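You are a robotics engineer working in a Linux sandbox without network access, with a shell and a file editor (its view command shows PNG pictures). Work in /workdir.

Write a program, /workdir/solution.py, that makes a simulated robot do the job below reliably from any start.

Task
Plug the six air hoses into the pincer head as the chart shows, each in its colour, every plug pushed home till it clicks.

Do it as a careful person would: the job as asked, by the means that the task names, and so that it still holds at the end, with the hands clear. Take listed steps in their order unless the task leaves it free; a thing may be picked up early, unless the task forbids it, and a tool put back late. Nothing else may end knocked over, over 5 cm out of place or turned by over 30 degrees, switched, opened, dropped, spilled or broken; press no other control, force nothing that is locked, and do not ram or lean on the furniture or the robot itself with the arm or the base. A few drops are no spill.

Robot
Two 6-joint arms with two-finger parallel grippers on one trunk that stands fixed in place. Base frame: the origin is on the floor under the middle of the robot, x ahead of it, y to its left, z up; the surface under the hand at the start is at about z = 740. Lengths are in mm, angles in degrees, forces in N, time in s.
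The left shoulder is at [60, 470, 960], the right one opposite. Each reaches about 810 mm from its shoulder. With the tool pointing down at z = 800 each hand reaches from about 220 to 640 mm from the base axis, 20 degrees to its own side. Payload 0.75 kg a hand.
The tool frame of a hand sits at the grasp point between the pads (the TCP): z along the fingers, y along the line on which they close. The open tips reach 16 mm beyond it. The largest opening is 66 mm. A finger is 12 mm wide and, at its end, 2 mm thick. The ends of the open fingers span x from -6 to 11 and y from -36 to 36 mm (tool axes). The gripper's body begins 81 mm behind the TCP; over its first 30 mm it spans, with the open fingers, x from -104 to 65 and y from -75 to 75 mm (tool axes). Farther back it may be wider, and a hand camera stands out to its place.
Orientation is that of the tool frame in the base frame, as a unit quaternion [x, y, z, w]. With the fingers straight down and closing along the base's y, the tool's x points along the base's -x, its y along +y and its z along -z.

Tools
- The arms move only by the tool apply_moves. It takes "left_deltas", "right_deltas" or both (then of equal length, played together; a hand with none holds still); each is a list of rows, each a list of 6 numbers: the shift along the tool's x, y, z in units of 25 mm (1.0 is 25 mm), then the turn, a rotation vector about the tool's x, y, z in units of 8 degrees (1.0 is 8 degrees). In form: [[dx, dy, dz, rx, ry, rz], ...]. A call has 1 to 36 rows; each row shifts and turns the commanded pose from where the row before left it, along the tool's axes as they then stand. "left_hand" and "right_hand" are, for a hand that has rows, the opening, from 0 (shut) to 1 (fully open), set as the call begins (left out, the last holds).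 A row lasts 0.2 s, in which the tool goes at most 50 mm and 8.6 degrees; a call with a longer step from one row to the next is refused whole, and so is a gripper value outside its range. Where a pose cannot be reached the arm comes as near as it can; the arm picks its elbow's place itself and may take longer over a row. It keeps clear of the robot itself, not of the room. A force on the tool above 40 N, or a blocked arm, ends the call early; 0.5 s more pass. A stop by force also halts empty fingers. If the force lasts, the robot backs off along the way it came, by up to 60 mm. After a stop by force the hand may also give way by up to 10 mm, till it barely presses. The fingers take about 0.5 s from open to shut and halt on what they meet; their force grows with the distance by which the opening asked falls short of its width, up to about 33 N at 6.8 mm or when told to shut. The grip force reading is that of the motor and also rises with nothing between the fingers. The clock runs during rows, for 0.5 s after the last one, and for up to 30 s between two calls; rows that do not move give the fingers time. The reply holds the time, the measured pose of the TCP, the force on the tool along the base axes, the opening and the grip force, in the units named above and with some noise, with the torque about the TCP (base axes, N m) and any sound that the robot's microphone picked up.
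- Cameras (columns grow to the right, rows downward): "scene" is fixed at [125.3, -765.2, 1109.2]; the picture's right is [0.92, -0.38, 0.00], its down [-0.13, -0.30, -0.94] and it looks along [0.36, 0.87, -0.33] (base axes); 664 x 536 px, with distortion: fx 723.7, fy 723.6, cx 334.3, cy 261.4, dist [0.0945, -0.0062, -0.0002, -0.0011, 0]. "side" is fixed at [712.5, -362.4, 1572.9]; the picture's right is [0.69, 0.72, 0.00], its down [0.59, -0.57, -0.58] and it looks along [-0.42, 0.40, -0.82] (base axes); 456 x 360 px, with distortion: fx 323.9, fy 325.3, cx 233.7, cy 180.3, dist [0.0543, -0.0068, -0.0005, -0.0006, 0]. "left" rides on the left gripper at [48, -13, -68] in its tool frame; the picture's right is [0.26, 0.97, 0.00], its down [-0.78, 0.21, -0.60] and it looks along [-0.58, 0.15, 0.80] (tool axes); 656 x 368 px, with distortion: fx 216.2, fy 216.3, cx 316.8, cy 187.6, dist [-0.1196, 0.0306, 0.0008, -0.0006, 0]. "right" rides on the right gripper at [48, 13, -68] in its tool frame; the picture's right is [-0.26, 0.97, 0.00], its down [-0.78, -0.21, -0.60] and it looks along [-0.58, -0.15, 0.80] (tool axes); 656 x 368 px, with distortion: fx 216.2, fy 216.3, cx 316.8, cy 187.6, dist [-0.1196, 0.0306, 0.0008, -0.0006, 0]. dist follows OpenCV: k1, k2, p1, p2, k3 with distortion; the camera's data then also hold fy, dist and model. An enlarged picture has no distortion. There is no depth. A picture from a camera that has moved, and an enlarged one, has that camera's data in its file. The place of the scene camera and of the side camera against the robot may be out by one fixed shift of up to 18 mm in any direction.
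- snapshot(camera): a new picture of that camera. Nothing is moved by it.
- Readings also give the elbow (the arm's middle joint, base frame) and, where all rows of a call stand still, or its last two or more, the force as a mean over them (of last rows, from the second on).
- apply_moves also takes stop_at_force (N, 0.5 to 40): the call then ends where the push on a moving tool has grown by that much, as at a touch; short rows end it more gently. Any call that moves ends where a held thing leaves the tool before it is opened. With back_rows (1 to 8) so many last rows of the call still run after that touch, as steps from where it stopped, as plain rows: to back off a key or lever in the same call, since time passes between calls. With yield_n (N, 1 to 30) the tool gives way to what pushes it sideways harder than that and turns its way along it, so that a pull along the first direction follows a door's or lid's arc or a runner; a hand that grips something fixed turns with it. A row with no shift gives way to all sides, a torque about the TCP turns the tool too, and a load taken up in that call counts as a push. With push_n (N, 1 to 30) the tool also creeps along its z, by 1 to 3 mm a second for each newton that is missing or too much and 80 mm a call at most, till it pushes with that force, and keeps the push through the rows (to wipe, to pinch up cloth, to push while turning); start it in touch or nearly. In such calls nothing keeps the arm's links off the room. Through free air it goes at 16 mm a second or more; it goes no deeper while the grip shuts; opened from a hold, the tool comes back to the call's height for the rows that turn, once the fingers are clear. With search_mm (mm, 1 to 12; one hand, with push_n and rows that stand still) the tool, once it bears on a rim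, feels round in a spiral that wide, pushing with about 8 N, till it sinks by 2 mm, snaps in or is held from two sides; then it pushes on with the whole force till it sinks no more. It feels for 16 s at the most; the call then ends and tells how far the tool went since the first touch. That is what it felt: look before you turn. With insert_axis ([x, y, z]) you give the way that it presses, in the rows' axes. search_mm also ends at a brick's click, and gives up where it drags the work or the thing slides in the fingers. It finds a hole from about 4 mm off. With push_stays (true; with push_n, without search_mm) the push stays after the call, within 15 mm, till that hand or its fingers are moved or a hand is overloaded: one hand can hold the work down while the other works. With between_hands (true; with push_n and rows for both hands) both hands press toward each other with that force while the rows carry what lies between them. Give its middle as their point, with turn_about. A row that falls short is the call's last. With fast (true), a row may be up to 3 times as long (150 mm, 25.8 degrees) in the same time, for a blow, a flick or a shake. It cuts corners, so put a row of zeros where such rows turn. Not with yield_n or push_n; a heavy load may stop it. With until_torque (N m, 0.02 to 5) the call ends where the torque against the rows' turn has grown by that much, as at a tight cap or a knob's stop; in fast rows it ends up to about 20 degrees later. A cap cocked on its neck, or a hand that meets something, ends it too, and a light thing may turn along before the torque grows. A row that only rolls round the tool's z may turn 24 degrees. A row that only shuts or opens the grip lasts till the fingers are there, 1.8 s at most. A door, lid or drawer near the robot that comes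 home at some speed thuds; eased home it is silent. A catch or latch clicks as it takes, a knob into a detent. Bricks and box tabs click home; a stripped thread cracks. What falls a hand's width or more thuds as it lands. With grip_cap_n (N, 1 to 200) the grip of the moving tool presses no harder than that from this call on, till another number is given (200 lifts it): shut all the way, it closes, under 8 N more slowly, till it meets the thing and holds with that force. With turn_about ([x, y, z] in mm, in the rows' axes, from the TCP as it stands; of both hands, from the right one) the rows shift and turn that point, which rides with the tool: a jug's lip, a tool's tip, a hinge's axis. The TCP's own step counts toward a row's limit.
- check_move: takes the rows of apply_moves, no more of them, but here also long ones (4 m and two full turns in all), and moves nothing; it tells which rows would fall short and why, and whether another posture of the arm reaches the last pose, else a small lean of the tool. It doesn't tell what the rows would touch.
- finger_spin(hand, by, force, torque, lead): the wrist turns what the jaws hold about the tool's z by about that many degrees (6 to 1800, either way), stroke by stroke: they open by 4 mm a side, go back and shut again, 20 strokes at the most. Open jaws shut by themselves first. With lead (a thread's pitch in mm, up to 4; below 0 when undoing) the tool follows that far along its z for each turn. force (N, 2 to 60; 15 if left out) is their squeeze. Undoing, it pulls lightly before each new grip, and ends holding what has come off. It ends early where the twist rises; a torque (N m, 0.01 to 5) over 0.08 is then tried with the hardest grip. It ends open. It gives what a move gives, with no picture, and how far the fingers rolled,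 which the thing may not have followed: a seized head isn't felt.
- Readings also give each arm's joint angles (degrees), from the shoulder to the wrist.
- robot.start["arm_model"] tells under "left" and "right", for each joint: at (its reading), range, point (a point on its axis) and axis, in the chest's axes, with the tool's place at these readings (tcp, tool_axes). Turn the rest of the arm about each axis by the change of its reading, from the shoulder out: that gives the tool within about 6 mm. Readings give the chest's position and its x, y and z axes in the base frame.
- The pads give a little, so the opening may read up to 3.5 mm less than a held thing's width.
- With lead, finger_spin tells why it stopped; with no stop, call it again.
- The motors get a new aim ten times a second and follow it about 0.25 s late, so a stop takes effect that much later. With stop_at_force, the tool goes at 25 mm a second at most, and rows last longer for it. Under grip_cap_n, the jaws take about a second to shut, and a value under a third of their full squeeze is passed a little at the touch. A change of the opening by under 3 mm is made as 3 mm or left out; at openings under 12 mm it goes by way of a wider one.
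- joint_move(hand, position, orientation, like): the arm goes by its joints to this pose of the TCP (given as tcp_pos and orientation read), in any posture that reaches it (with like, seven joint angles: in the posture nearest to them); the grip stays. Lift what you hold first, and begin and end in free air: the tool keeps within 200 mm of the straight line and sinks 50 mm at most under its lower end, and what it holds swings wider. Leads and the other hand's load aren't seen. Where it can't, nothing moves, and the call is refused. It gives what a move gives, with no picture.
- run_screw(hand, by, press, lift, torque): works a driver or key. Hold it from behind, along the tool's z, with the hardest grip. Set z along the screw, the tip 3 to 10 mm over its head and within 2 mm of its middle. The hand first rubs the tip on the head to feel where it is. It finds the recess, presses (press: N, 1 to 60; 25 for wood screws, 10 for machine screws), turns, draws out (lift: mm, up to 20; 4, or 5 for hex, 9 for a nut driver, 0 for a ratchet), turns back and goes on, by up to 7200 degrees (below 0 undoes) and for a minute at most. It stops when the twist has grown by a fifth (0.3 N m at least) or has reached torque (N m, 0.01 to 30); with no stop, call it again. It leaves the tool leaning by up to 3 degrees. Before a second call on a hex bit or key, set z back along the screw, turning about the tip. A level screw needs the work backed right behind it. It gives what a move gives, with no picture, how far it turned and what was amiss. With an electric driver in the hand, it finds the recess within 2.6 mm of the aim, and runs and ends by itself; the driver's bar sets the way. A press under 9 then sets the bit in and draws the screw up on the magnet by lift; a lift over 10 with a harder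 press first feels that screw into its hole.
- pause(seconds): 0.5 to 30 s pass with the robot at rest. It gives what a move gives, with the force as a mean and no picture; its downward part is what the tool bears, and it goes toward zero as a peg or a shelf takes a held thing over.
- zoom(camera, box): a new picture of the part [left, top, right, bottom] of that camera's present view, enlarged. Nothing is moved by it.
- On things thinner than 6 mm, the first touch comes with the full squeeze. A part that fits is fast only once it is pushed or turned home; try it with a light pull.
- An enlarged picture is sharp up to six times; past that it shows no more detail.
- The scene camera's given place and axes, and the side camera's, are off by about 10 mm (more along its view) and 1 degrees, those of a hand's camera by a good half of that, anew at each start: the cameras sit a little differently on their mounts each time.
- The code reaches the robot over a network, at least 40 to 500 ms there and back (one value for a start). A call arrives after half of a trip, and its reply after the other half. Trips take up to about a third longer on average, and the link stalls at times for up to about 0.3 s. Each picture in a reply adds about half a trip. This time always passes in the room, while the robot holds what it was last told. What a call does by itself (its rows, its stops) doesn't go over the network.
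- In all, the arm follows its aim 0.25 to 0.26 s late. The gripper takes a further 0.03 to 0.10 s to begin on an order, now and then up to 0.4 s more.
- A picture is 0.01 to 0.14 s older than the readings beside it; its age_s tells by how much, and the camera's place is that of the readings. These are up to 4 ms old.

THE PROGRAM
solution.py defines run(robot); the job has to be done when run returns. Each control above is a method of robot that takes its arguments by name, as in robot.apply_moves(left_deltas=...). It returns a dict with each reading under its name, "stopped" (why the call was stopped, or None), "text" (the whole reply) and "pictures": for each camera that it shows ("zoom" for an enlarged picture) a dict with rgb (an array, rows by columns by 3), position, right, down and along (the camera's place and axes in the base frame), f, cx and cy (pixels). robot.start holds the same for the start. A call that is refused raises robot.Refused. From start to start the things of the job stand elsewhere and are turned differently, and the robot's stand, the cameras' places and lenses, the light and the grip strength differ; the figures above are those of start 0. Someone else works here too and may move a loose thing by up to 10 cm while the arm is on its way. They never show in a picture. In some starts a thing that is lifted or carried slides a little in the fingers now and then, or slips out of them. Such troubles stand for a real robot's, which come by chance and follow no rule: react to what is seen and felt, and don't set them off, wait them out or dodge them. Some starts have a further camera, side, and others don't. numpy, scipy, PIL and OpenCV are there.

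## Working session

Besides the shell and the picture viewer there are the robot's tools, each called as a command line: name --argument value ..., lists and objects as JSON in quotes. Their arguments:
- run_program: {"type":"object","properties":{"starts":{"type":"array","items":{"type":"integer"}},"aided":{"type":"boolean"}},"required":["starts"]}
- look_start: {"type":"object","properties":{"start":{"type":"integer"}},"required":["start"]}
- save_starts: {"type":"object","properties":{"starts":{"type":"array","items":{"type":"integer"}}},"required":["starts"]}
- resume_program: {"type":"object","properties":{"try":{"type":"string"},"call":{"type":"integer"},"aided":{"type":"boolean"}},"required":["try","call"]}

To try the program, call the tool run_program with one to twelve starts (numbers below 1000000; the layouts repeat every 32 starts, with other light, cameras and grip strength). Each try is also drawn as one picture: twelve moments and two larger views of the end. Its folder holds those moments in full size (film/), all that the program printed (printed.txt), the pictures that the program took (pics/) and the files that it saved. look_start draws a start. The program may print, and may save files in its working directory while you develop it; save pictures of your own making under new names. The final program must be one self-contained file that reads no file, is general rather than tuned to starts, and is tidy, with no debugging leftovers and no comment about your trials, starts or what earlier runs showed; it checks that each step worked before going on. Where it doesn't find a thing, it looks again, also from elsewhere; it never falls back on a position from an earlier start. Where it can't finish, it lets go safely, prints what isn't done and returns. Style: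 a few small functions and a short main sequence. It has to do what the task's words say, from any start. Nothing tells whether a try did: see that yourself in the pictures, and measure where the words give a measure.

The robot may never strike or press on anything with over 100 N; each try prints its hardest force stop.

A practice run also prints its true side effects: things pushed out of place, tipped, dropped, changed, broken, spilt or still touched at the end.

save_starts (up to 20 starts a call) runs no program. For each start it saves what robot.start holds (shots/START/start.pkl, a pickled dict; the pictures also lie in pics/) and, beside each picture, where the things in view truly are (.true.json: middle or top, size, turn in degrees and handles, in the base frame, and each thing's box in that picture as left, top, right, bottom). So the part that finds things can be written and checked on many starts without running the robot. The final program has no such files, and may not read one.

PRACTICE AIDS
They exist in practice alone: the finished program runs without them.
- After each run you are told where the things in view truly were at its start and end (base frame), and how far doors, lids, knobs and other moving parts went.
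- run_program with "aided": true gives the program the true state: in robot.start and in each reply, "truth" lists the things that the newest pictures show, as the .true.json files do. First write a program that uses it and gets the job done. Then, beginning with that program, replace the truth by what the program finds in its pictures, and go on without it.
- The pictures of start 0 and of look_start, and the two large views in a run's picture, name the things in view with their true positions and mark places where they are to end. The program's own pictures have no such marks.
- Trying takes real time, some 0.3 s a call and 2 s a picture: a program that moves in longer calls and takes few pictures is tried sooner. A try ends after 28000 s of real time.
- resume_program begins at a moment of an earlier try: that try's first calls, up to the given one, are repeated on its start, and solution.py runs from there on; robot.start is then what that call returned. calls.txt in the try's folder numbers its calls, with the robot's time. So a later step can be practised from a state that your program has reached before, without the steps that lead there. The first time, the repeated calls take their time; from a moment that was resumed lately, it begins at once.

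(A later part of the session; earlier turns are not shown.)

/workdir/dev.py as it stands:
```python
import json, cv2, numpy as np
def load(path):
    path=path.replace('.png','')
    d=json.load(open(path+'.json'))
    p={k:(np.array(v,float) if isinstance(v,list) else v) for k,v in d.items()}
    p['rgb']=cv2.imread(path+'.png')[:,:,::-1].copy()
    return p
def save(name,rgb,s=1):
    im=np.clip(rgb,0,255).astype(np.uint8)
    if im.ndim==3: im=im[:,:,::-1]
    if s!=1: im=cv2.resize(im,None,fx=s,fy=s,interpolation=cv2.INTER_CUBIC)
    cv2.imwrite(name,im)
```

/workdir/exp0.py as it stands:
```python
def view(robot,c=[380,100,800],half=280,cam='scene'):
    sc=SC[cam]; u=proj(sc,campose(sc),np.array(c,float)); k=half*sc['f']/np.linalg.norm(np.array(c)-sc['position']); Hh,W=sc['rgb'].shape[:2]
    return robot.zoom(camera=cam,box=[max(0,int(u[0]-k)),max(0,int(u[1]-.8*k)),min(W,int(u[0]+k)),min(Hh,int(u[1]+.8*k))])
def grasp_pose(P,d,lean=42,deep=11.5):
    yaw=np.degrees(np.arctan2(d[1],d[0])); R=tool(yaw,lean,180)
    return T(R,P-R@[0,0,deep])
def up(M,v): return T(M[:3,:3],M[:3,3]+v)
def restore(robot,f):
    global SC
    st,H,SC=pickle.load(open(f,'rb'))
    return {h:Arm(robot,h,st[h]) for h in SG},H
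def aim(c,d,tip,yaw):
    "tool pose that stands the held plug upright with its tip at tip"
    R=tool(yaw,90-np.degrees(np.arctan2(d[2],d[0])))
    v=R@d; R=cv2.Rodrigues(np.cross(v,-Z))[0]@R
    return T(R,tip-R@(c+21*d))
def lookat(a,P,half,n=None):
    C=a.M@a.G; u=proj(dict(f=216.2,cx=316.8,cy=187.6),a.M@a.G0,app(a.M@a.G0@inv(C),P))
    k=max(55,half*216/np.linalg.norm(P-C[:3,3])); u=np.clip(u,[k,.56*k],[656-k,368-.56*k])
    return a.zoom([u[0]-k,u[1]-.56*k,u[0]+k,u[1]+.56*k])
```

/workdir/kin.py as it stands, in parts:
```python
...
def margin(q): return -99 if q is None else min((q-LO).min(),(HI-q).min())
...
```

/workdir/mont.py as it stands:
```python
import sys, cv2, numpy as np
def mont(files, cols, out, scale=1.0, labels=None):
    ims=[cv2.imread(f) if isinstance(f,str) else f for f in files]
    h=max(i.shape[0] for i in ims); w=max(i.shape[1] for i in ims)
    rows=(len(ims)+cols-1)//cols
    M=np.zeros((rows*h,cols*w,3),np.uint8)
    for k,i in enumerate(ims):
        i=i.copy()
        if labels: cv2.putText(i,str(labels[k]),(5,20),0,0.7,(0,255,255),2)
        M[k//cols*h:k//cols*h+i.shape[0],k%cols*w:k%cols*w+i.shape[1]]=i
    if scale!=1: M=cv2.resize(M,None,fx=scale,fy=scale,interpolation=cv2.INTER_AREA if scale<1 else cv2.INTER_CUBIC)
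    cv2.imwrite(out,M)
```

```bash
mkdir -p /workdir/src /workdir/old; cd /workdir; cp kin.py vis0.py vis1.py cal0.py exp0.py old/; cat > src/00_head.py <<'E'
import cv2
import numpy as np
from scipy.optimize import least_squares
from scipy.spatial.transform import Rotation
import pickle  #D
np.set_printoptions(suppress=True, precision=1, linewidth=200)  #D
LOG = open('log.txt', 'a')  #D
def log(*a): print(*a, file=LOG, flush=True)  #D

# The head's frame: origin in the middle of the numbered row, x towards the pincers, z up.
PORTS = {str(i + 1): (0, 100 - 40 * i) for i in range(6)}
PORTS.update({f"{name} {colour}": (x, y) for colour, x in (("red", 67), ("blue", 132))
              for name, y in (("LEFT", 95), ("TOE", 0), ("RIGHT", -95))})
PORTS = {name: np.array([x, y, 0.0]) for name, (x, y) in PORTS.items()}
HOLES = np.array(list(PORTS.values()))
TABLE = -44.0
# Solid parts as (x from, x to, y from, y to, top).
BLOCKS = np.array([(-52, 215, -148, 148, -35), (-47, 16, -118, 118, 0)]
                  + [(50, 148, y - 18, y + 18, 0) for y in (-95, 0, 95)]
                  + [(148, 215, y - 14, y + 14, -6) for y in (-95, 0, 95)]
                  + [(250, 450, -210, 210, 240)], float)
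E
cat > src/10_geo.py <<'E'


# ---------------------------------------------------------------- geometry

X, Y, Z = np.eye(3)


def frame(R=np.eye(3), p=(0, 0, 0)):
    M = np.eye(4)
    M[:3, :3], M[:3, 3] = R, p
    return M


def inv(M):
    return frame(M[:3, :3].T, -M[:3, :3].T @ M[:3, 3])


def rot(axis, degrees=1):
    return cv2.Rodrigues(np.radians(degrees) * np.asarray(axis, float))[0]


def to_vec(M):
    return np.r_[M[:3, 3], np.degrees(cv2.Rodrigues(M[:3, :3])[0].ravel())]


def from_vec(v):
    return frame(rot(v[3:]), v[:3])


def apply(M, points):
    return np.asarray(points) @ M[:3, :3].T + M[:3, 3]


def shifted(M, v):
    return frame(M[:3, :3], M[:3, 3] + v)


def norm(v):
    return np.linalg.norm(v, axis=-1)


def unit(v):
    return v / (norm(v)[..., None] + 1e-12)


def heading(v):
    return np.degrees(np.arctan2(v[1], v[0]))


def leaning(yaw, tilt, roll=0):
    """Fingers down, leaning by tilt towards yaw; the camera is underneath at roll 0, on top at 180."""
    return rot(Z, yaw) @ rot(Y, -tilt) @ np.diag([-1.0, 1, -1]) @ rot(Z, roll)
E
cat > src/20_kin.py <<'E'


# ---------------------------------------------------------------- kinematics

SIGN = {"left": -1, "right": 1}
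UPPER, FORE, HAND = np.hypot(300, 60), 300.0, 199.7
LOW, HIGH = np.array([[-170, -100, 5, -168, 12, -168], [170, 68, 172, 168, 121, 168.0]])
REACH = 596


def shoulder(side):
    return np.array([60, -470 * SIGN[side], 960.0])


def forward(side, q):
    s = SIGN[side]
    upper = rot(Z, s * q[0]) @ rot(Y, q[1])
    fore = upper @ rot(Y, q[2])
    R = fore @ rot(Z, s * q[3]) @ rot(Y, q[4]) @ rot(Z, s * q[5])
    return frame(R, shoulder(side) + upper @ [60, 0, 300] + FORE * fore[:, 2] + HAND * R[:, 2])


def inverse(side, M):
    """Joint angles with the elbow up and the wrist unflipped; a pose too far away is approached."""
    s, w = SIGN[side], M[:3, 3] - HAND * M[:3, 2] - shoulder(side)
    d = min(norm(w), REACH + 6)
    zenith = np.arctan2(norm(w[:2]), w[2])
    upper = np.degrees(zenith - np.arccos((UPPER ** 2 + d * d - FORE ** 2) / (2 * UPPER * d)) - np.arctan(0.2))
    fore = np.degrees(zenith + np.arccos((FORE ** 2 + d * d - UPPER ** 2) / (2 * FORE * d)))
    R = (rot(Z, heading(w)) @ rot(Y, fore)).T @ M[:3, :3]
    return np.array([s * heading(w), upper, fore - upper, s * heading(R[:2, 2]),
                     np.degrees(np.arccos(np.clip(R[2, 2], -1, 1))), s * heading(R[2, :2] * [-1, 1])])


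def joint_room(side, M):
    """Degrees to the nearest joint limit; negative where the pose is out of reach."""
    q = inverse(side, M)
    stretch = REACH - norm(M[:3, 3] - HAND * M[:3, 2] - shoulder(side))
    return min((q - LOW).min(), (HIGH - q).min(), stretch / 2)


def with_wrist(side, q, position):
    """Keep the wrist angles of q and bring the TCP to position with the first three joints."""
    q = q.copy()
    for _ in range(12):
        q[:3] += 0.7 * (inverse(side, frame(forward(side, q)[:3, :3], position)) - q)[:3]
    return q


def hand_outline(opening):
    """Points on the hand's outer edges in the tool frame."""
    w, edges = opening / 2, []
    for s in (-1, 1):
        edges += [[(-40, 27 * s, -80), (-104, 27 * s, -98), (-116, 27 * s, -121), (-75, 27 * s, -140), (-35, 27 * s, -200)],
                  [(30, 27 * s, -75), (54, 27 * s, -72), (62, 27 * s, -83), (35, 27 * s, -200)],
                  [(-24, 77 * s, -99), (-24, 77 * s, -73), (24, 77 * s, -73), (24, 77 * s, -99)]]
        for t in (-1, 1):
            edges += [[(4 * t, s * (w + 2), 16), (13 * t, s * (w + 13), -13), (28 * t, s * (w + 21), -50),
                       (24 * t, 77 * s, -73)], [(4 * t, s * w, 16), (28 * t, s * w, -50)]]
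    return np.vstack([np.linspace(a, b, 6) for edge in edges for a, b in zip(edge, edge[1:])])
E
cat > src/30_arm.py <<'E'


# ---------------------------------------------------------------- arms

class Trouble(Exception):
    """A step did not work out."""


def camera_pose(picture):
    U, _, V = np.linalg.svd(np.array([picture["right"], picture["down"], picture["along"]]).T)
    return frame(U @ V, picture["position"])


class Arm:
    """One arm. Its true pose is the reading corrected by calibrated joint offsets."""

    def __init__(self, robot, side):
        self.robot, self.side, self.sign = robot, side, SIGN[side]
        self.offsets = np.zeros(6)
        self.lens = robot.start["pictures"].get(side) or robot.snapshot(camera=side)["pictures"][side]  #D
        self.read(robot.start)
        self.nominal_mount = self.mount = inv(forward(side, self.reading)) @ camera_pose(self.lens)

    def read(self, reply):
        turn = Rotation.from_quat(reply[self.side + "_orientation"]).as_matrix()
        self.reading = inverse(self.side, frame(turn, reply[self.side + "_tcp_pos"]))
        self.force = np.array(reply.get(self.side + "_mean force", reply[self.side + "_contact_force"]))
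        self.torque = np.array(reply[self.side + "_wrist_torque"])
        self.width = reply[self.side + "_gripper_width"]
        self.reply = reply

    @property
    def q(self):
        return self.reading + self.offsets

    @property
    def pose(self):
        return forward(self.side, self.q)

    def play(self, waypoints, opening=None, still=1, step=30, **options):
        """Run through joint waypoints. Starting from the measured pose takes up what the joints lag."""
        rows, q0 = [], self.reading
        for q1 in np.reshape(waypoints, (-1, 6)) - self.offsets:
            gap = to_vec(inv(forward(self.side, q0)) @ forward(self.side, q1))
            n = int(max(norm(gap[:3]) / step, norm(gap[3:]) / 6.5, abs(q1 - q0).max() / 10)) + 1
            poses = [forward(self.side, q) for q in np.linspace(q0, q1, n + 1)]
            rows += [(to_vec(inv(a) @ b) / [25, 25, 25, 8, 8, 8]).tolist() for a, b in zip(poses, poses[1:])]
            q0 = q1
        rows += [[0.0] * 6] * still
        if opening is not None:
            options[self.side + "_hand"] = opening / 66
        for i in range(0, len(rows), 36):
            self.read(self.robot.apply_moves(**{self.side + "_deltas": rows[i:i + 36]}, **options))
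            if self.reply["stopped"]:
                break
        odd = [l for l in self.reply['text'].split('\n') if not l.startswith(('time_s', 'left_', 'right_', 'chest', 'left joints', 'right joints'))]  #D
        log('  ', self.side[0], self.reply['time_s'], 'p', self.pose[:3, 3], 'e', self.pose[:3, 3] - forward(self.side, q0 + self.offsets)[:3, 3], 'F', self.force, 'q', self.q.round(0), 'w', self.width, self.reply['stopped'] or '', *odd)  #D

    def straight(self, M, **options):
        """Move the TCP along a straight line."""
        gap = to_vec(inv(self.pose) @ M)
        n = int(max(norm(gap[:3]) / 20, norm(gap[3:]) / 6)) + 1
        self.play([inverse(self.side, self.pose @ from_vec(gap * k / n)) for k in range(1, n + 1)], **options)

    def settle(self, M, tolerance=1.0, tries=6):
        """Reach M precisely. Every joint arrives the way it turns in a descent, so its friction repeats."""
        q = inverse(self.side, M)
        rise = inverse(self.side, shifted(M, 8 * Z)) - q
        back = q + rise + np.where(abs(rise) > 0.05, np.sign(rise), -1) * [1.2, 1.0, 0.9, 1.0, 1.0, 1.0]
        for _ in range(tries):
            self.play([back, back, *np.linspace(back, q, 4), *[q]], still=1)
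            if norm((self.pose[:3, 3] - M[:3, 3]) * [1, 1, 0.6]) < tolerance:
                break

    def zoom(self, box):
        """An undistorted picture with the calibrated camera pose."""
        picture = self.robot.zoom(camera=self.side, box=[int(b) for b in box])["pictures"]["zoom"]
        reading = inverse(self.side, camera_pose(picture) @ inv(self.nominal_mount))
        return View(picture, reading, forward(self.side, reading + self.offsets) @ self.mount)

    def look(self, point, radius):
        """An enlarged picture round a point."""
        p = apply(inv(self.pose @ self.mount), point)
        rows, columns = self.lens["rgb"].shape[:2]
        half = np.clip(radius * self.lens["f"] / p[2], 55, 240) * np.array([1, rows / columns])
        middle = p[:2] / p[2] * self.lens["f"] + [self.lens["cx"], self.lens["cy"]]
        middle = np.clip(middle, half, [columns, rows] - half)
        return self.zoom(np.r_[middle - half, middle + half])
E
cat > src/40_view.py <<'E'


# ---------------------------------------------------------------- pictures

class View:
    """A picture and the pose of the camera that took it."""

    def __init__(self, picture, reading, pose):
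        self.rgb, self.f = picture["rgb"], picture["f"]
        self.centre = np.array([picture["cx"], picture["cy"]])
        self.reading, self.pose = reading, pose
        self.logs = np.log(cv2.GaussianBlur(self.rgb.astype(np.float32), (0, 0), 0.8) + 8)

    @property
    def eye(self):
        return self.pose[:3, 3]

    def project(self, points, pose=None):
        p = apply(inv(self.pose if pose is None else pose), points)
        return p[..., :2] / np.maximum(p[..., 2:], 1) * self.f + self.centre

    def rays(self, pixels):
        p = (np.asarray(pixels, float) - self.centre) / self.f
        return np.concatenate([p, np.ones_like(p[..., :1])], -1) @ self.pose[:3, :3].T

    def on_level(self, pixels, z):
        d = self.rays(pixels)
        return self.eye + d * (z - self.eye[2]) / d[..., 2:]

    def sample(self, pixels, image=None):
        """Log colours (or another image) at these pixels; NaN outside the picture."""
        image = self.logs if image is None else image
        u = pixels.reshape(-1, pixels.shape[-2], 2).astype(np.float32)
        parts = [cv2.remap(image, v, None, cv2.INTER_LINEAR, borderValue=(np.nan,) * 3)
                 for v in np.array_split(u, len(u) // 30000 + 1)]
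        return np.concatenate(parts).reshape(pixels.shape[:-1] + image.shape[2:])


def dark_spots(view, size=27):
    """Centres of small, dark, elliptical spots."""
    grey = cv2.GaussianBlur(view.rgb.astype(np.float32).max(2), (0, 0), 0.7)
    around = cv2.morphologyEx(grey, cv2.MORPH_CLOSE, cv2.getStructuringElement(cv2.MORPH_ELLIPSE, (size, size)))
    mask = ((grey < 0.68 * around) & (around > 50)).astype(np.uint8)
    spots = []
    for contour in cv2.findContours(mask, cv2.RETR_LIST, cv2.CHAIN_APPROX_NONE)[0]:
        if len(contour) >= 8:
            middle, (a, b), _ = cv2.fitEllipse(contour)
            if 0.3 * b < a and b < size and abs(cv2.contourArea(contour) / (np.pi * a * b / 4) - 1) < 0.1:
                spots.append(middle)
    return np.reshape(spots, (-1, 2))


def match_holes(view, camera, spots, index):
    """Refine the camera's pose in the head's frame, given the spot that shows each hole (-1: none)."""
    seen = index >= 0
    fit = least_squares(lambda v: (view.project(HOLES[seen], camera @ from_vec(v)) - spots[index[seen]]).ravel(),
                        np.zeros(6), loss="soft_l1", f_scale=0.4)
    camera = camera @ from_vec(fit.x)
    gaps = norm(view.project(HOLES, camera)[:, None] - spots)
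    return camera, np.where(gaps.min(1) < 1.5, gaps.argmin(1), -1)


def find_head(view, guess):
    """The camera's pose in the head's frame from the pattern of the ports, or None."""
    spots = dark_spots(view)
    if len(spots) < 6:
        return None
    seen = apply(inv(guess), view.on_level(spots, guess[2, 3])) @ [1, 1j, 0]
    model, matches = HOLES @ [1, 1j, 0], set()
    for a, b in zip(*np.triu_indices(len(model), 1)):
        scale = (seen - seen[:, None]) / (model[b] - model[a])
        for i, j in zip(*np.nonzero((abs(abs(scale) - 1) < 0.22) & (abs(np.angle(scale)) < 0.5))):
            gaps = abs((seen[i] + scale[i, j] * (model - model[a]))[:, None] - seen)
            matches.add((np.clip(1 - gaps.min(1) / 8, 0, 1).sum(), tuple(np.where(gaps.min(1) < 8, gaps.argmin(1), -1))))
    best, most = None, 5
    for index in list(dict.fromkeys(index for _, index in sorted(matches, reverse=True)))[:5]:
        camera, index = inv(guess) @ view.pose, np.array(index)
        for _ in range(2):
            if (index >= 0).sum() >= 5:
                camera, index = match_holes(view, camera, spots, index)
        found = index >= 0
        if found.sum() > most and found[6:].sum() >= 2 and found[:6].sum() >= 2:
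            best, most = camera, found.sum()
    return best
E
cat > src/60_cell.py <<'E'


# ---------------------------------------------------------------- the work place

class Cell:
    """Both arms, where the head stands and which ports are plugged."""

    def __init__(self, robot):
        self.robot = robot
        self.arms = {side: Arm(robot, side) for side in SIGN}
        self.head = frame(p=(400, 0, 740 - TABLE))
        self.plugged = set()

    def port(self, name):
        return apply(self.head, PORTS[name])

    def ground(self, points, margin=0):
        """Height of what stands under these points, the solids grown sideways by margin."""
        plugs = [(x - 7, x + 7, y - 7, y + 7, 31) for x, y, _ in (PORTS[name] for name in self.plugged)]
        boxes = np.vstack([BLOCKS, np.reshape(plugs, (-1, 5))])
        p = apply(inv(self.head), points)[..., None, :2]
        inside = ((p > boxes[:, [0, 2]] - margin) & (p < boxes[:, [1, 3]] + margin)).all(-1)
        return np.where(inside, boxes[:, 4], TABLE).max(-1) + self.head[2, 3]

    def clearance(self, M, opening=34, margin=8, behind=np.inf):
        """Height of the hand above the things under it; parts ahead of tool z = behind are left out."""
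        outline = hand_outline(opening)
        points = apply(M, outline[outline[:, 2] < behind])
        return (points[:, 2] - self.ground(points, margin)).min()

    def travel(self, arm, M, gap=25, **options):
        """Go to M through free air: the TCP on a straight line, raised where the hand needs it."""
        q0, q1, p0 = arm.q, inverse(arm.side, M), arm.pose[:3, 3]
        n = int(max(norm(M[:3, 3] - p0) / 25, abs(q1 - q0).max() / 6)) + 2
        joints, line = np.linspace(q0, q1, n), np.linspace(p0, M[:3, 3], n)
        lack = [gap - self.clearance(forward(arm.side, with_wrist(arm.side, q, p)), arm.width, 20)
                for q, p in zip(joints, line)]
        steps = abs(np.arange(n) - np.arange(n)[:, None])
        lift = np.clip((lack - 15.0 * np.maximum(steps - 1, 0)).max(1), 0, None)
        log('travel', n, 'lift', lift.max().round(), lift[0].round(), lift[-1].round())  #D
        path = [with_wrist(arm.side, q, p + up * Z) for q, p, up in zip(joints, line, lift)]
        arm.play(path[int(lift[0] < 1):] + [q1], **options)

    def park(self, arm):
        self.travel(arm, frame(leaning(20 * arm.sign, 0), (300, -420 * arm.sign, 1000)), gap=60)

    def fit_arms(self, sightings):
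        """Solve for the head's pose and each arm's joint offsets and camera mount."""
        def unpack(x):
            return frame(rot(Z, x[3]), x[:3]), dict(zip(self.arms, x[4:].reshape(2, 2, 6)))

        def residuals(x):
            head, errors = unpack(x)
            gaps = [to_vec(inv(forward(arm.side, reading + errors[arm.side][0]) @ arm.nominal_mount
                               @ from_vec(errors[arm.side][1])) @ head @ camera) * [2, 2, 2, 8, 8, 8]
                    for arm, reading, camera in sightings]
            return np.r_[np.ravel(gaps), x[4:] / np.tile([1, 1, 1, 2, 2, 2, 6, 6, 6, 0.8, 0.8, 0.8], 2),
                         (x[2] + TABLE - 740) / 2]

        fit = least_squares(residuals, np.r_[self.head[:3, 3], np.zeros(25)], loss="soft_l1", f_scale=2)
        self.head, errors = unpack(fit.x)
        for side, (offsets, mount) in errors.items():
            self.arms[side].offsets, self.arms[side].mount = offsets, self.arms[side].nominal_mount @ from_vec(mount)
        log('cal', len(sightings), fit.x[:4], fit.x[4:16], fit.x[16:], 'res %.2f %.2f' % (np.median(abs(fit.fun[:-25])), abs(fit.fun[:-25]).max()))  #D

    def facing(self, arm, R, point, distance):
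        """The tool pose with turn R whose camera sees the point in the part of its view free of fingers."""
        return frame(R, point - R @ (apply(arm.mount, distance * unit(np.array([0, -0.35, 1])))))

    def locate_head(self):
        for side, x, y in (("left", 400, 40), ("right", 400, -40), ("left", 470, 110), ("right", 470, -110),
                           ("left", 340, 0), ("right", 340, 0)):
            arm = self.arms[side]
            self.travel(arm, frame(leaning(20 * arm.sign, 10), (x, y, 950)), opening=66, still=3)
            view = arm.zoom([100, 0, 540, 250])
            camera = find_head(view, self.head)
            if camera is not None:
                head = view.pose @ inv(camera)
                self.head = frame(rot(Z, heading(head[:2, 0])), (head[0, 3], head[1, 3], self.head[2, 3]))
                return arm
            self.park(arm)
        raise Trouble("the pincer head was not found")

    def calibrate(self):
        """Look at the head's ports from many sides with each hand and fit the arms to what is seen."""
        for arm in self.arms.values():
            self.park(arm)
        first, sightings = self.locate_head(), []
        for arm in sorted(self.arms.values(), key=lambda a: a is not first):
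            for yaw, tilt, roll in ((-30, 5, 0), (0, 30, 0), (0, 0, 0), (20, -20, 0), (50, 10, 0), (80, 30, 0),
                                    (90, 0, 0), (110, 15, 0), (130, 25, 0), (130, 10, 180), (130, 40, 180), (100, 20, 180),
                                    (95, 45, 180), (70, 40, 180), (0, 45, 180), (-10, 25, 180)):
                poses = [self.facing(arm, leaning(yaw * arm.sign, tilt, roll), apply(self.head, (x, y * arm.sign, 0)), d)
                         for x, y, d in ((50, -10, 190), (40, -40, 170), (40, -60, 210), (30, -70, 160))]
                poses = [M for M in poses if joint_room(arm.side, M) > 3 and self.clearance(M, 66, 30) > 50]
                if poses:
                    self.travel(arm, poses[0], gap=55, opening=66, still=3)
                    view = arm.zoom([110, 0, 530, 236])
                    camera = find_head(view, self.head)
                    log('sight', yaw, tilt, roll, camera is not None)  #D
                    if camera is not None:
                        sightings.append((arm, view.reading, camera))
            self.park(arm)
            if sum(a is arm for a, _, _ in sightings) < 3:
                raise Trouble(f"the {arm.side} hand's camera did not see the head often enough")
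        self.fit_arms(sightings)
        pickle.dump([(a.side, r, c) for a, r, c in sightings], open('sight.pkl', 'wb'))  #D
E
cat > devrun.py <<'E'


def dump(cell, name='st.pkl'):
    pickle.dump((cell.head, cell.plugged, {s: (a.offsets, a.mount, a.nominal_mount, {k: a.lens[k] for k in ('rgb', 'f', 'cx', 'cy', 'position', 'right', 'down', 'along')}) for s, a in cell.arms.items()}, getattr(cell, 'fixed', None)), open(name, 'wb'))


def restore(robot, name):
    head, plugged, arms, fixed = pickle.load(open(name, 'rb'))
    robot.start['pictures'] = {s: v[3] for s, v in arms.items()}
    cell = Cell(robot)
    cell.head, cell.plugged, cell.fixed = head, plugged, fixed
    for s, a in cell.arms.items(): a.offsets, a.mount, a.nominal_mount, _ = arms[s]
    return cell


def fresh(robot):
    cell = Cell(robot)
    cell.fixed = {k: v for k, v in robot.start['pictures'].items() if k in ('side', 'scene')}
    return cell


def peek(cell, c, half=200, cam=None):
    cam = cam or ('side' if 'side' in cell.fixed else 'scene')
    sc = cell.fixed[cam]; u = View(sc, None, camera_pose(sc)).project(np.array(c, float)); k = half * sc['f'] / norm(np.array(c) - sc['position']); h, w = sc['rgb'].shape[:2]
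    return cell.robot.zoom(camera=cam, box=[max(0, int(u[0] - k)), max(0, int(u[1] - .8 * k)), min(w, int(u[0] + k)), min(h, int(u[1] + .8 * k))])
E
cat > mk.sh <<'E'
#!/bin/bash
# dev build: library + helpers + experiment
cd /workdir; cat src/[0-8]*.py devrun.py ${1:-e.py} > solution.py; python3 -m py_compile solution.py
E
chmod +x mk.sh; cat > lib.py <<'E'
import glob,os
exec(''.join(open(f).read() for f in sorted(glob.glob('/workdir/src/[0-8]*.py'))).replace("open('log.txt', 'a')","open('/dev/null','w')")+open('/workdir/devrun.py').read())
from dev import load,save
E
cat > e.py <<'E'


def run(robot):
    cell = fresh(robot); cell.calibrate(); dump(cell)
E
./mk.sh
```

```text
(no output)
```

run_program --starts '[6,21]' --aided true

```text
start 6: the program ran to its end; ended at 192 s after 72 calls; force stops 0; side effects: none; picture: runs/013_start6/film.png
truly, at the start (base frame, mm): blue air hose middle [341.0, 289.0, 743.0]; blue hose plug middle [280.0, 208.0, 747.0], turned -25.0 degrees; blue hose plug middle [320.0, 190.0, 747.0], turned -24.0 degrees; red air hose middle [413.0, 308.0, 743.0]; red hose plug middle [376.0, 214.0, 747.0], turned -8.0 degrees; red hose plug middle [420.0, 207.0, 747.0], turned 172.0 degrees; red air hose middle [531.0, 245.0, 743.0]; red hose plug middle [472.0, 164.0, 747.0], turned -23.0 degrees; red hose plug middle [512.0, 146.0, 747.0], turned 156.0 degrees; red air hose middle [255.0, -331.0, 743.0]; red hose plug middle [254.0, -230.0, 747.0], turned 166.0 degrees; red hose plug middle [298.0, -239.0, 747.0], turned 167.0 degrees; blue air hose middle [409.0, -411.0, 743.0]; blue hose plug middle [382.0, -314.0, 747.0], turned 172.0 degrees; blue hose plug middle [426.0, -311.0, 747.0], turned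 3.0 degrees; blue air hose middle [527.0, -355.0, 743.0]
truly, at the end (base frame, mm): blue air hose middle [341.0, 289.0, 743.0]; blue hose plug middle [280.0, 208.0, 747.0], turned -25.0 degrees; blue hose plug middle [320.0, 190.0, 747.0], turned -24.0 degrees; red air hose middle [413.0, 308.0, 743.0]; red hose plug middle [376.0, 214.0, 747.0], turned -8.0 degrees; red hose plug middle [420.0, 207.0, 747.0], turned 172.0 degrees; red air hose middle [531.0, 245.0, 743.0]; red hose plug middle [472.0, 164.0, 747.0], turned -23.0 degrees; red hose plug middle [512.0, 146.0, 747.0], turned 156.0 degrees; red air hose middle [255.0, -331.0, 743.0]; red hose plug middle [254.0, -230.0, 747.0], turned 166.0 degrees; red hose plug middle [298.0, -239.0, 747.0], turned 167.0 degrees; blue air hose middle [409.0, -411.0, 743.0]; blue hose plug middle [382.0, -314.0, 747.0], turned 172.0 degrees; blue hose plug middle [426.0, -311.0, 747.0], turned 3.0 degrees; blue air hose middle [527.0, -355.0, 743.0]

start 21: the program ran to its end; ended at 151 s after 58 calls; force stops 0; side effects: none; picture: runs/013_start21/film.png
truly, at the start (base frame, mm): blue air hose middle [315.0, 206.0, 743.0]; blue hose plug middle [306.0, 105.0, 747.0], turned 8.0 degrees; blue hose plug middle [349.0, 110.0, 747.0], turned 8.0 degrees; red air hose middle [393.0, 208.0, 743.0]; red hose plug middle [431.0, 115.0, 747.0], turned 36.0 degrees; red hose plug middle [467.0, 140.0, 747.0], turned -146.0 degrees; red air hose middle [671.0, 192.0, 743.0]; red hose plug middle [599.0, 121.0, 747.0], turned -32.0 degrees; red hose plug middle [636.0, 97.0, 747.0], turned 147.0 degrees; red air hose middle [314.0, -433.0, 743.0]; red hose plug middle [301.0, -333.0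, 747.0], turned 174.0 degrees; red hose plug middle [345.0, -337.0, 747.0], turned 174.0 degrees; blue air hose middle [376.0, -393.0, 743.0]; blue hose plug middle [381.0, -292.0, 747.0], turned 159.0 degrees; blue hose plug middle [424.0, -304.0, 747.0], turned -15.0 degrees; blue air hose middle [632.0, -390.0, 743.0]
truly, at the end (base frame, mm): blue air hose middle [315.0, 206.0, 743.0]; blue hose plug middle [306.0, 105.0, 747.0], turned 8.0 degrees; blue hose plug middle [349.0, 110.0, 747.0], turned 8.0 degrees; red air hose middle [393.0, 208.0, 743.0]; red hose plug middle [431.0, 115.0, 747.0], turned 36.0 degrees; red hose plug middle [467.0, 140.0, 747.0], turned -146.0 degrees; red air hose middle [671.0, 192.0, 743.0]; red hose plug middle [599.0, 121.0, 747.0], turned -32.0 degrees; red hose plug middle [636.0, 97.0, 747.0], turned 147.0 degrees; red air hose middle [314.0, -433.0, 743.0]; red hose plug middle [301.0, -333.0, 747.0], turned 174.0 degrees; red hose plug middle [345.0, -337.0, 747.0], turned 174.0 degrees; blue air hose middle [376.0, -393.0, 743.0]; blue hose plug middle [381.0, -292.0, 747.0], turned 159.0 degrees; blue hose plug middle [424.0, -304.0, 747.0], turned -15.0 degrees; blue air hose middle [632.0, -390.0, 743.0]
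```

```bash
cd /workdir; for d in runs/013*; do grep -E "^(sight|cal)" $d/log.txt | tr '\n' ';' | sed 's/sight //g'; echo; grep -E "^  " $d/log.txt | awk '{print}' | grep -vE "w [0-9.]+ $" | head; tail -1 $d/calls.txt; done
```

```text
0 30 0 True;50 10 0 True;80 30 0 True;100 20 180 True;95 45 180 True;70 40 180 True;0 45 180 True;-10 25 180 True;-30 5 0 True;0 30 0 True;0 0 0 True;20 -20 0 True;50 10 0 True;80 30 0 True;90 0 0 True;110 15 0 True;130 25 0 True;130 10 180 True;130 40 180 True;100 20 180 True;95 45 180 True;70 40 180 True;0 45 180 True;-10 25 180 True;cal 24 [ 384.8 -101.4  784.2   -0.3] [ -1.7  -1.    1.1   5.3  -0.3   2.3   4.8   0.3 -10.7   0.4   0.8   0. ] [-0.9 -0.5  0.5  1.8  1.5  0.9 -1.5  1.9 15.8 -0.2  0.   0.2] res 0.56 3.70;
58 151.2 s apply_moves
-30 5 0 True;0 30 0 True;0 0 0 True;50 10 0 True;80 30 0 True;90 0 0 True;110 15 0 True;130 25 0 True;130 10 180 True;130 40 180 True;100 20 180 True;95 45 180 True;70 40 180 True;0 45 180 True;-10 25 180 True;-30 5 0 True;0 30 0 True;0 0 0 True;20 -20 0 True;50 10 0 True;80 30 0 True;90 0 0 True;110 15 0 True;130 25 0 True;130 10 180 True;130 40 180 True;100 20 180 True;95 45 180 True;70 40 180 True;0 45 180 True;-10 25 180 True;cal 31 [342.  -51.1 784.9  -0.2] [-0.5 -0.4  0.1  1.4 -0.8 -1.5  1.6 -1.2 -8.   0.1 -0.2  0.1] [-1.  -0.8  0.7  1.9 -1.2 -0.9 -2.3 -0.6  7.3 -0.3 -0.2 -0.2] res 0.47 2.09;
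72 191.3 s apply_moves
```

```bash
cd /workdir; df -h . | tail -1; cat >> devrun.py <<'E'


VIEWS = []


def keep(view, tag, *extra):
    VIEWS.append((tag, cv2.imencode('.png', view.rgb)[1], view.f, view.centre, view.pose, extra))
    pickle.dump(VIEWS, open('views.pkl', 'wb'))
    return view


def views(path):
    out = []
    for tag, png, f, c, pose, extra in pickle.load(open(path, 'rb')):
        out.append((tag, View(dict(rgb=cv2.imdecode(png, 1), f=f, cx=c[0], cy=c[1]), None, pose), extra))
    return out
E
cat > e.py <<'E'


def run(robot):
    tr = robot.start['truth']
    cell = fresh(robot); cell.calibrate(); dump(cell)
    for arm in cell.arms.values():
        s = arm.sign
        hx, hy = cell.head[:2, 3]
        M = frame(leaning(s * 90, 42, 180), (min(hx + 40, 470), hy - s * 215, 905))
        log(joint_room(arm.side, M))
        cell.travel(arm, M, still=3, opening=66)
        keep(arm.zoom([90, 0, 566, 268]), 'survey')
        mine = [t for t in tr if 'plug' in t['name'] and (t['centre'][1] - hy) * s < 0]
        for t in mine[::2]:
            keep(arm.look(np.array(t['centre']), 40), 'far', t)
        for t in mine[1:4:2]:
            c = np.array(t['centre']); y = np.radians(t['yaw']); d = np.array([np.sin(y), -np.cos(y), 0]); d *= np.sign(d[1] * s)
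            for lean in (42, 25, 0):
                R = leaning(heading(d), lean, 180); M = frame(R, c - 6 * d - R @ [0, 0, 11.5] + 40 * Z)
                if joint_room(arm.side, M) > 0:
                    cell.travel(arm, M, opening=34, still=3); keep(arm.look(c, 42), 'near', t); break
        cell.park(arm)
E
./mk.sh
```

```text
/dev/vda        252G  1.8G   80G   3% /
```

run_program --starts '[1,2,4,5,7,8]' --aided true

```text
start 1: the program ran to its end; ended at 202 s after 73 calls; force stops 0; side effects: none; picture: runs/014_start1/film.png
truly, at the start (base frame, mm): blue air hose middle [288.0, 377.0, 743.0]; blue hose plug middle [311.0, 278.0, 747.0], turned -154.0 degrees; blue hose plug middle [350.0, 297.0, 747.0], turned -154.0 degrees; red air hose middle [469.0, 446.0, 745.0]; red hose plug middle [456.0, 343.0, 747.0], turned -178.0 degrees; red hose plug middle [502.0, 353.0, 747.0], turned -160.0 degrees; red air hose middle [525.0, 412.0, 743.0]; red hose plug middle [544.0, 314.0, 747.0], turned -155.0 degrees; red hose plug middle [585.0, 330.0, 747.0], turned -158.0 degrees; red air hose middle [389.0, -232.0, 743.0]; red hose plug middle [362.0, -134.0, 747.0], turned -179.0 degrees; red hose plug middle [406.0, -132.0, 747.0], turned -178.0 degrees; blue air hose middle [494.0, -216.0, 743.0]; blue hose plug middle [449.0, -126.0, 747.0], turned -176.0 degrees; blue hose plug middle [491.0, -115.0, 747.0], turned 15.0 degrees; blue air hose middle [646.0, -199.0, 743.0]
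truly, at the end (base frame, mm): blue air hose middle [288.0, 377.0, 743.0]; blue hose plug middle [311.0, 278.0, 747.0], turned -154.0 degrees; blue hose plug middle [350.0, 297.0, 747.0], turned -154.0 degrees; red air hose middle [469.0, 446.0, 745.0]; red hose plug middle [456.0, 343.0, 747.0], turned -178.0 degrees; red hose plug middle [502.0, 353.0, 747.0], turned -160.0 degrees; red air hose middle [525.0, 412.0, 743.0]; red hose plug middle [544.0, 314.0, 747.0], turned -155.0 degrees; red hose plug middle [585.0, 330.0, 747.0], turned -158.0 degrees; red air hose middle [389.0, -232.0, 743.0]; red hose plug middle [362.0, -134.0, 747.0], turned -179.0 degrees; red hose plug middle [406.0, -132.0, 747.0], turned -178.0 degrees; blue air hose middle [494.0, -216.0, 743.0]; blue hose plug middle [449.0, -126.0, 747.0], turned -176.0 degrees; blue hose plug middle [491.0, -115.0, 747.0], turned 15.0 degrees; blue air hose middle [646.0, -199.0, 743.0]

start 2: the program ran to its end; ended at 199 s after 83 calls; force stops 0; side effects: none; picture: runs/014_start2/film.png
truly, at the start (base frame, mm): blue air hose middle [315.0, 229.0, 746.0]; blue hose plug middle [230.0, 178.0, 747.0], turned 140.0 degrees; blue hose plug middle [270.0, 133.0, 747.0], turned 146.0 degrees; red air hose middle [342.0, 248.0, 743.0]; red hose plug middle [366.0, 150.0, 747.0], turned 26.0 degrees; red hose plug middle [405.0, 170.0, 747.0], turned -156.0 degrees; red air hose middle [500.0, 228.0, 743.0]; red hose plug middle [474.0, 130.0, 747.0], turned -2.0 degrees; red hose plug middle [518.0, 129.0, 747.0], turned 177.0 degrees; red air hose middle [271.0, -391.0, 743.0]; red hose plug middle [248.0, -292.0, 747.0], turned 179.0 degrees; red hose plug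 middle [292.0, -291.0, 747.0], turned 180.0 degrees; blue air hose middle [357.0, -409.0, 743.0]; blue hose plug middle [333.0, -311.0, 747.0], turned 171.0 degrees; blue hose plug middle [377.0, -310.0, 747.0], turned 2.0 degrees; blue air hose middle [503.0, -423.0, 743.0]
truly, at the end (base frame, mm): blue air hose middle [315.0, 229.0, 746.0]; blue hose plug middle [230.0, 178.0, 747.0], turned 140.0 degrees; blue hose plug middle [270.0, 133.0, 747.0], turned 146.0 degrees; red air hose middle [342.0, 248.0, 743.0]; red hose plug middle [366.0, 150.0, 747.0], turned 26.0 degrees; red hose plug middle [405.0, 170.0, 747.0], turned -156.0 degrees; red air hose middle [500.0, 228.0, 743.0]; red hose plug middle [474.0, 130.0, 747.0], turned -2.0 degrees; red hose plug middle [518.0, 129.0, 747.0], turned 177.0 degrees; red air hose middle [271.0, -391.0, 743.0]; red hose plug middle [248.0, -292.0, 747.0], turned 179.0 degrees; red hose plug middle [292.0, -291.0, 747.0], turned 180.0 degrees; blue air hose middle [357.0, -409.0, 743.0]; blue hose plug middle [333.0, -311.0, 747.0], turned 171.0 degrees; blue hose plug middle [377.0, -310.0, 747.0], turned 2.0 degrees; blue air hose middle [503.0, -423.0, 743.0]

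start 4: the program ran to its end; ended at 198 s after 83 calls; force stops 0; side effects: none; picture: runs/014_start4/film.png
truly, at the start (base frame, mm): blue air hose middle [332.0, 282.0, 744.0]; blue hose plug middle [267.0, 204.0, 747.0], turned -29.0 degrees; blue hose plug middle [305.0, 184.0, 747.0], turned -28.0 degrees; red air hose middle [352.0, 370.0, 743.0]; red hose plug middle [386.0, 275.0, 747.0], turned 33.0 degrees; red hose plug middle [423.0, 298.0, 747.0], turned -148.0 degrees; red air hose middle [525.0, 390.0, 743.0]; red hose plug middle [500.0, 292.0, 747.0], turned -1.0 degrees; red hose plug middle [544.0, 291.0, 747.0], turned 178.0 degrees; red air hose middle [308.0, -181.0, 743.0]; red hose plug middle [254.0, -95.0, 747.0], turned -162.0 degrees; red hose plug middle [295.0, -80.0, 747.0], turned -161.0 degrees; blue air hose middle [450.0, -248.0, 743.0]; blue hose plug middle [431.0, -148.0, 747.0], turned 168.0 degrees; blue hose plug middle [475.0, -150.0, 747.0], turned -1.0 degrees; blue air hose middle [520.0, -295.0, 743.0]
truly, at the end (base frame, mm): blue air hose middle [332.0, 282.0, 744.0]; blue hose plug middle [267.0, 204.0, 747.0], turned -29.0 degrees; blue hose plug middle [305.0, 184.0, 747.0], turned -28.0 degrees; red air hose middle [352.0, 370.0, 743.0]; red hose plug middle [386.0, 275.0, 747.0], turned 33.0 degrees; red hose plug middle [423.0, 298.0, 747.0], turned -148.0 degrees; red air hose middle [525.0, 390.0, 743.0]; red hose plug middle [500.0, 292.0, 747.0], turned -1.0 degrees; red hose plug middle [544.0, 291.0, 747.0], turned 178.0 degrees; red air hose middle [308.0, -181.0, 743.0]; red hose plug middle [254.0, -95.0, 747.0], turned -162.0 degrees; red hose plug middle [295.0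, -80.0, 747.0], turned -161.0 degrees; blue air hose middle [450.0, -248.0, 743.0]; blue hose plug middle [431.0, -148.0, 747.0], turned 168.0 degrees; blue hose plug middle [475.0, -150.0, 747.0], turned -1.0 degrees; blue air hose middle [520.0, -295.0, 743.0]

start 5: the program ran to its end; ended at 189 s after 76 calls; force stops 0; side effects: none; picture: runs/014_start5/film.png
truly, at the start (base frame, mm): blue air hose middle [450.0, 422.0, 745.0]; blue hose plug middle [390.0, 339.0, 747.0], turned -30.0 degrees; blue hose plug middle [432.0, 322.0, 747.0], turned -22.0 degrees; red air hose middle [401.0, 354.0, 743.0]; red hose plug middle [372.0, 257.0, 747.0], turned 162.0 degrees; red hose plug middle [416.0, 254.0, 747.0], turned 1.0 degrees; red air hose middle [550.0, 383.0, 743.0]; red hose plug middle [531.0, 284.0, 747.0], turned 2.0 degrees; red hose plug middle [574.0, 285.0, 747.0], turned -179.0 degrees; red air hose middle [356.0, -249.0, 743.0]; red hose plug middle [342.0, -149.0, 747.0], turned 174.0 degrees; red hose plug middle [386.0, -152.0, 747.0], turned 175.0 degrees; blue air hose middle [493.0, -263.0, 743.0]; blue hose plug middle [485.0, -162.0, 747.0], turned 162.0 degrees; blue hose plug middle [528.0, -168.0, 747.0], turned -7.0 degrees; blue air hose middle [630.0, -259.0, 743.0]
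truly, at the end (base frame, mm): blue air hose middle [450.0, 422.0, 745.0]; blue hose plug middle [390.0, 339.0, 747.0], turned -30.0 degrees; blue hose plug middle [432.0, 322.0, 747.0], turned -22.0 degrees; red air hose middle [401.0, 354.0, 743.0]; red hose plug middle [372.0, 257.0, 747.0], turned 162.0 degrees; red hose plug middle [416.0, 254.0, 747.0], turned 1.0 degrees; red air hose middle [550.0, 383.0, 743.0]; red hose plug middle [531.0, 284.0, 747.0], turned 2.0 degrees; red hose plug middle [574.0, 285.0, 747.0], turned -179.0 degrees; red air hose middle [356.0, -249.0, 743.0]; red hose plug middle [342.0, -149.0, 747.0], turned 174.0 degrees; red hose plug middle [386.0, -152.0, 747.0], turned 175.0 degrees; blue air hose middle [493.0, -263.0, 743.0]; blue hose plug middle [485.0, -162.0, 747.0], turned 162.0 degrees; blue hose plug middle [528.0, -168.0, 747.0], turned -7.0 degrees; blue air hose middle [630.0, -259.0, 743.0]

start 7: the program ran to its end; ended at 234 s after 93 calls; force stops 0; side effects: none; picture: runs/014_start7/film.png
truly, at the start (base frame, mm): blue air hose middle [282.0, 346.0, 743.0]; blue hose plug middle [222.0, 264.0, 747.0], turned -23.0 degrees; blue hose plug middle [262.0, 246.0, 747.0], turned -23.0 degrees; red air hose middle [391.0, 386.0, 743.0]; red hose plug middle [325.0, 309.0, 747.0], turned -27.0 degrees; red hose plug middle [364.0, 289.0, 747.0], turned 152.0 degrees; red air hose middle [566.0, 342.0, 743.0]; red hose plug middle [497.0, 268.0, 747.0], turned -30.0 degrees; red hose plug middle [535.0, 246.0, 747.0], turned 149.0 degrees; red air hose middle [291.0, -246.0, 743.0]; red hose plug middle [264.0, -148.0, 747.0], turned -179.0 degrees; red hose plug middle [308.0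, -146.0, 747.0], turned -178.0 degrees; blue air hose middle [383.0, -296.0, 743.0]; blue hose plug middle [379.0, -195.0, 747.0], turned 159.0 degrees; blue hose plug middle [422.0, -203.0, 747.0], turned -10.0 degrees; blue air hose middle [497.0, -282.0, 743.0]
truly, at the end (base frame, mm): blue air hose middle [282.0, 346.0, 743.0]; blue hose plug middle [222.0, 264.0, 747.0], turned -23.0 degrees; blue hose plug middle [262.0, 246.0, 747.0], turned -23.0 degrees; red air hose middle [391.0, 386.0, 743.0]; red hose plug middle [325.0, 309.0, 747.0], turned -27.0 degrees; red hose plug middle [364.0, 289.0, 747.0], turned 152.0 degrees; red air hose middle [566.0, 342.0, 743.0]; red hose plug middle [497.0, 268.0, 747.0], turned -30.0 degrees; red hose plug middle [535.0, 246.0, 747.0], turned 149.0 degrees; red air hose middle [291.0, -246.0, 743.0]; red hose plug middle [264.0, -148.0, 747.0], turned -179.0 degrees; red hose plug middle [308.0, -146.0, 747.0], turned -178.0 degrees; blue air hose middle [383.0, -296.0, 743.0]; blue hose plug middle [379.0, -195.0, 747.0], turned 159.0 degrees; blue hose plug middle [422.0, -203.0, 747.0], turned -10.0 degrees; blue air hose middle [497.0, -282.0, 743.0]

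start 8: the program ran to its end; ended at 205 s after 90 calls; force stops 0; side effects: none; picture: runs/014_start8/film.png
truly, at the start (base frame, mm): blue air hose middle [312.0, 242.0, 743.0]; blue hose plug middle [267.0, 151.0, 747.0], turned -13.0 degrees; blue hose plug middle [310.0, 140.0, 747.0], turned -13.0 degrees; red air hose middle [461.0, 306.0, 743.0]; red hose plug middle [403.0, 223.0, 747.0], turned -22.0 degrees; red hose plug middle [444.0, 206.0, 747.0], turned 157.0 degrees; red air hose middle [634.0, 308.0, 743.0]; red hose plug middle [573.0, 228.0, 747.0], turned -24.0 degrees; red hose plug middle [612.0, 209.0, 747.0], turned 155.0 degrees; red air hose middle [275.0, -347.0, 743.0]; red hose plug middle [316.0, -255.0, 747.0], turned 141.0 degrees; red hose plug middle [352.0, -281.0, 747.0], turned 143.0 degrees; blue air hose middle [383.0, -296.0, 743.0]; blue hose plug middle [385.0, -195.0, 747.0], turned 162.0 degrees; blue hose plug middle [427.0, -207.0, 747.0], turned -16.0 degrees; blue air hose middle [651.0, -296.0, 743.0]
truly, at the end (base frame, mm): blue air hose middle [312.0, 242.0, 743.0]; blue hose plug middle [267.0, 151.0, 747.0], turned -13.0 degrees; blue hose plug middle [310.0, 140.0, 747.0], turned -13.0 degrees; red air hose middle [461.0, 306.0, 743.0]; red hose plug middle [403.0, 223.0, 747.0], turned -22.0 degrees; red hose plug middle [444.0, 206.0, 747.0], turned 157.0 degrees; red air hose middle [634.0, 308.0, 743.0]; red hose plug middle [573.0, 228.0, 747.0], turned -24.0 degrees; red hose plug middle [612.0, 209.0, 747.0], turned 155.0 degrees; red air hose middle [275.0, -347.0, 743.0]; red hose plug middle [316.0, -255.0, 747.0], turned 141.0 degrees; red hose plug middle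 [352.0, -281.0, 747.0], turned 143.0 degrees; blue air hose middle [383.0, -296.0, 743.0]; blue hose plug middle [385.0, -195.0, 747.0], turned 162.0 degrees; blue hose plug middle [427.0, -207.0, 747.0], turned -16.0 degrees; blue air hose middle [651.0, -296.0, 743.0]
```

```bash
cd /workdir; grep -hE "^cal" runs/014*/log.txt; cat > t.py <<'E'
from lib import *
from mont import mont
I=[v.rgb[...,::-1] for f in sorted(glob.glob('runs/014*/views.pkl')) for t,v,e in views(f) if t=='survey']
mont(I,3,'v/a.png',.8)
E
python3 t.py
```

```text
cal 22 [432.3 100.9 781.4  -0.3] [ 1.8  0.4 -0.  -4.9  0.8 -1.9  2.  -5.5  2.2 -0.3 -0.3  0.1] [ 1.1  0.2 -0.5 -2.7  1.5  0.9  1.7 -6.  -2.6 -0.3  0.1  0.2] res 0.83 6.79
cal 26 [333.7 -99.  783.5  -0. ] [-0.3 -0.3  0.4  0.5  0.9 -1.9  1.4  2.8 -4.7 -0.1 -0.4  0. ] [-0.7 -0.5  0.4  2.3  0.9  3.7 -1.4  1.9  2.4  0.3 -0.6  0.2] res 0.29 1.47
cal 25 [384.9  44.9 782.1  -0.5] [ 0.  -0.1  0.2  1.4 -0.2 -3.4  2.7 -3.1 -2.2  0.7 -0.3  0.3] [-0.9 -0.1  0.3 -0.2  2.  -0.7 -2.4 -2.   2.7  0.2 -0.2 -0.2] res 0.23 1.52
cal 23 [438.7  48.2 784.   -0.2] [ 0.3 -0.  -0.2 -0.3 -0.  -0.9  4.5  0.6 10.1 -0.1 -0.   0.1] [ 0.5 -0.5  0.2 -1.4 -0.3  1.9 -5.   3.6  4.1 -0.  -0.1  0.3] res 0.38 3.36
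cal 31 [340.2  48.2 781.4  -0.4] [-0.3  0.2 -0.3  1.8 -1.3 -0.4 -6.4 -2.2 -1.2 -0.3 -0.2  0. ] [-0.2  0.1 -0.1 -0.3  0.2 -3.5  4.9  1.8  4.3 -0.   0.6 -0.2] res 0.33 4.13
cal 29 [394.8   1.2 785.4  -0.1] [-0.  -0.4  0.   0.1 -1.2 -0.3  3.7  8.3 13.5 -0.7  0.   0. ] [-1.1 -0.7  0.2  3.4 -2.1 -1.  -0.5  0.6  5.9 -0.5 -0.1 -0.2] res 0.71 3.60
```

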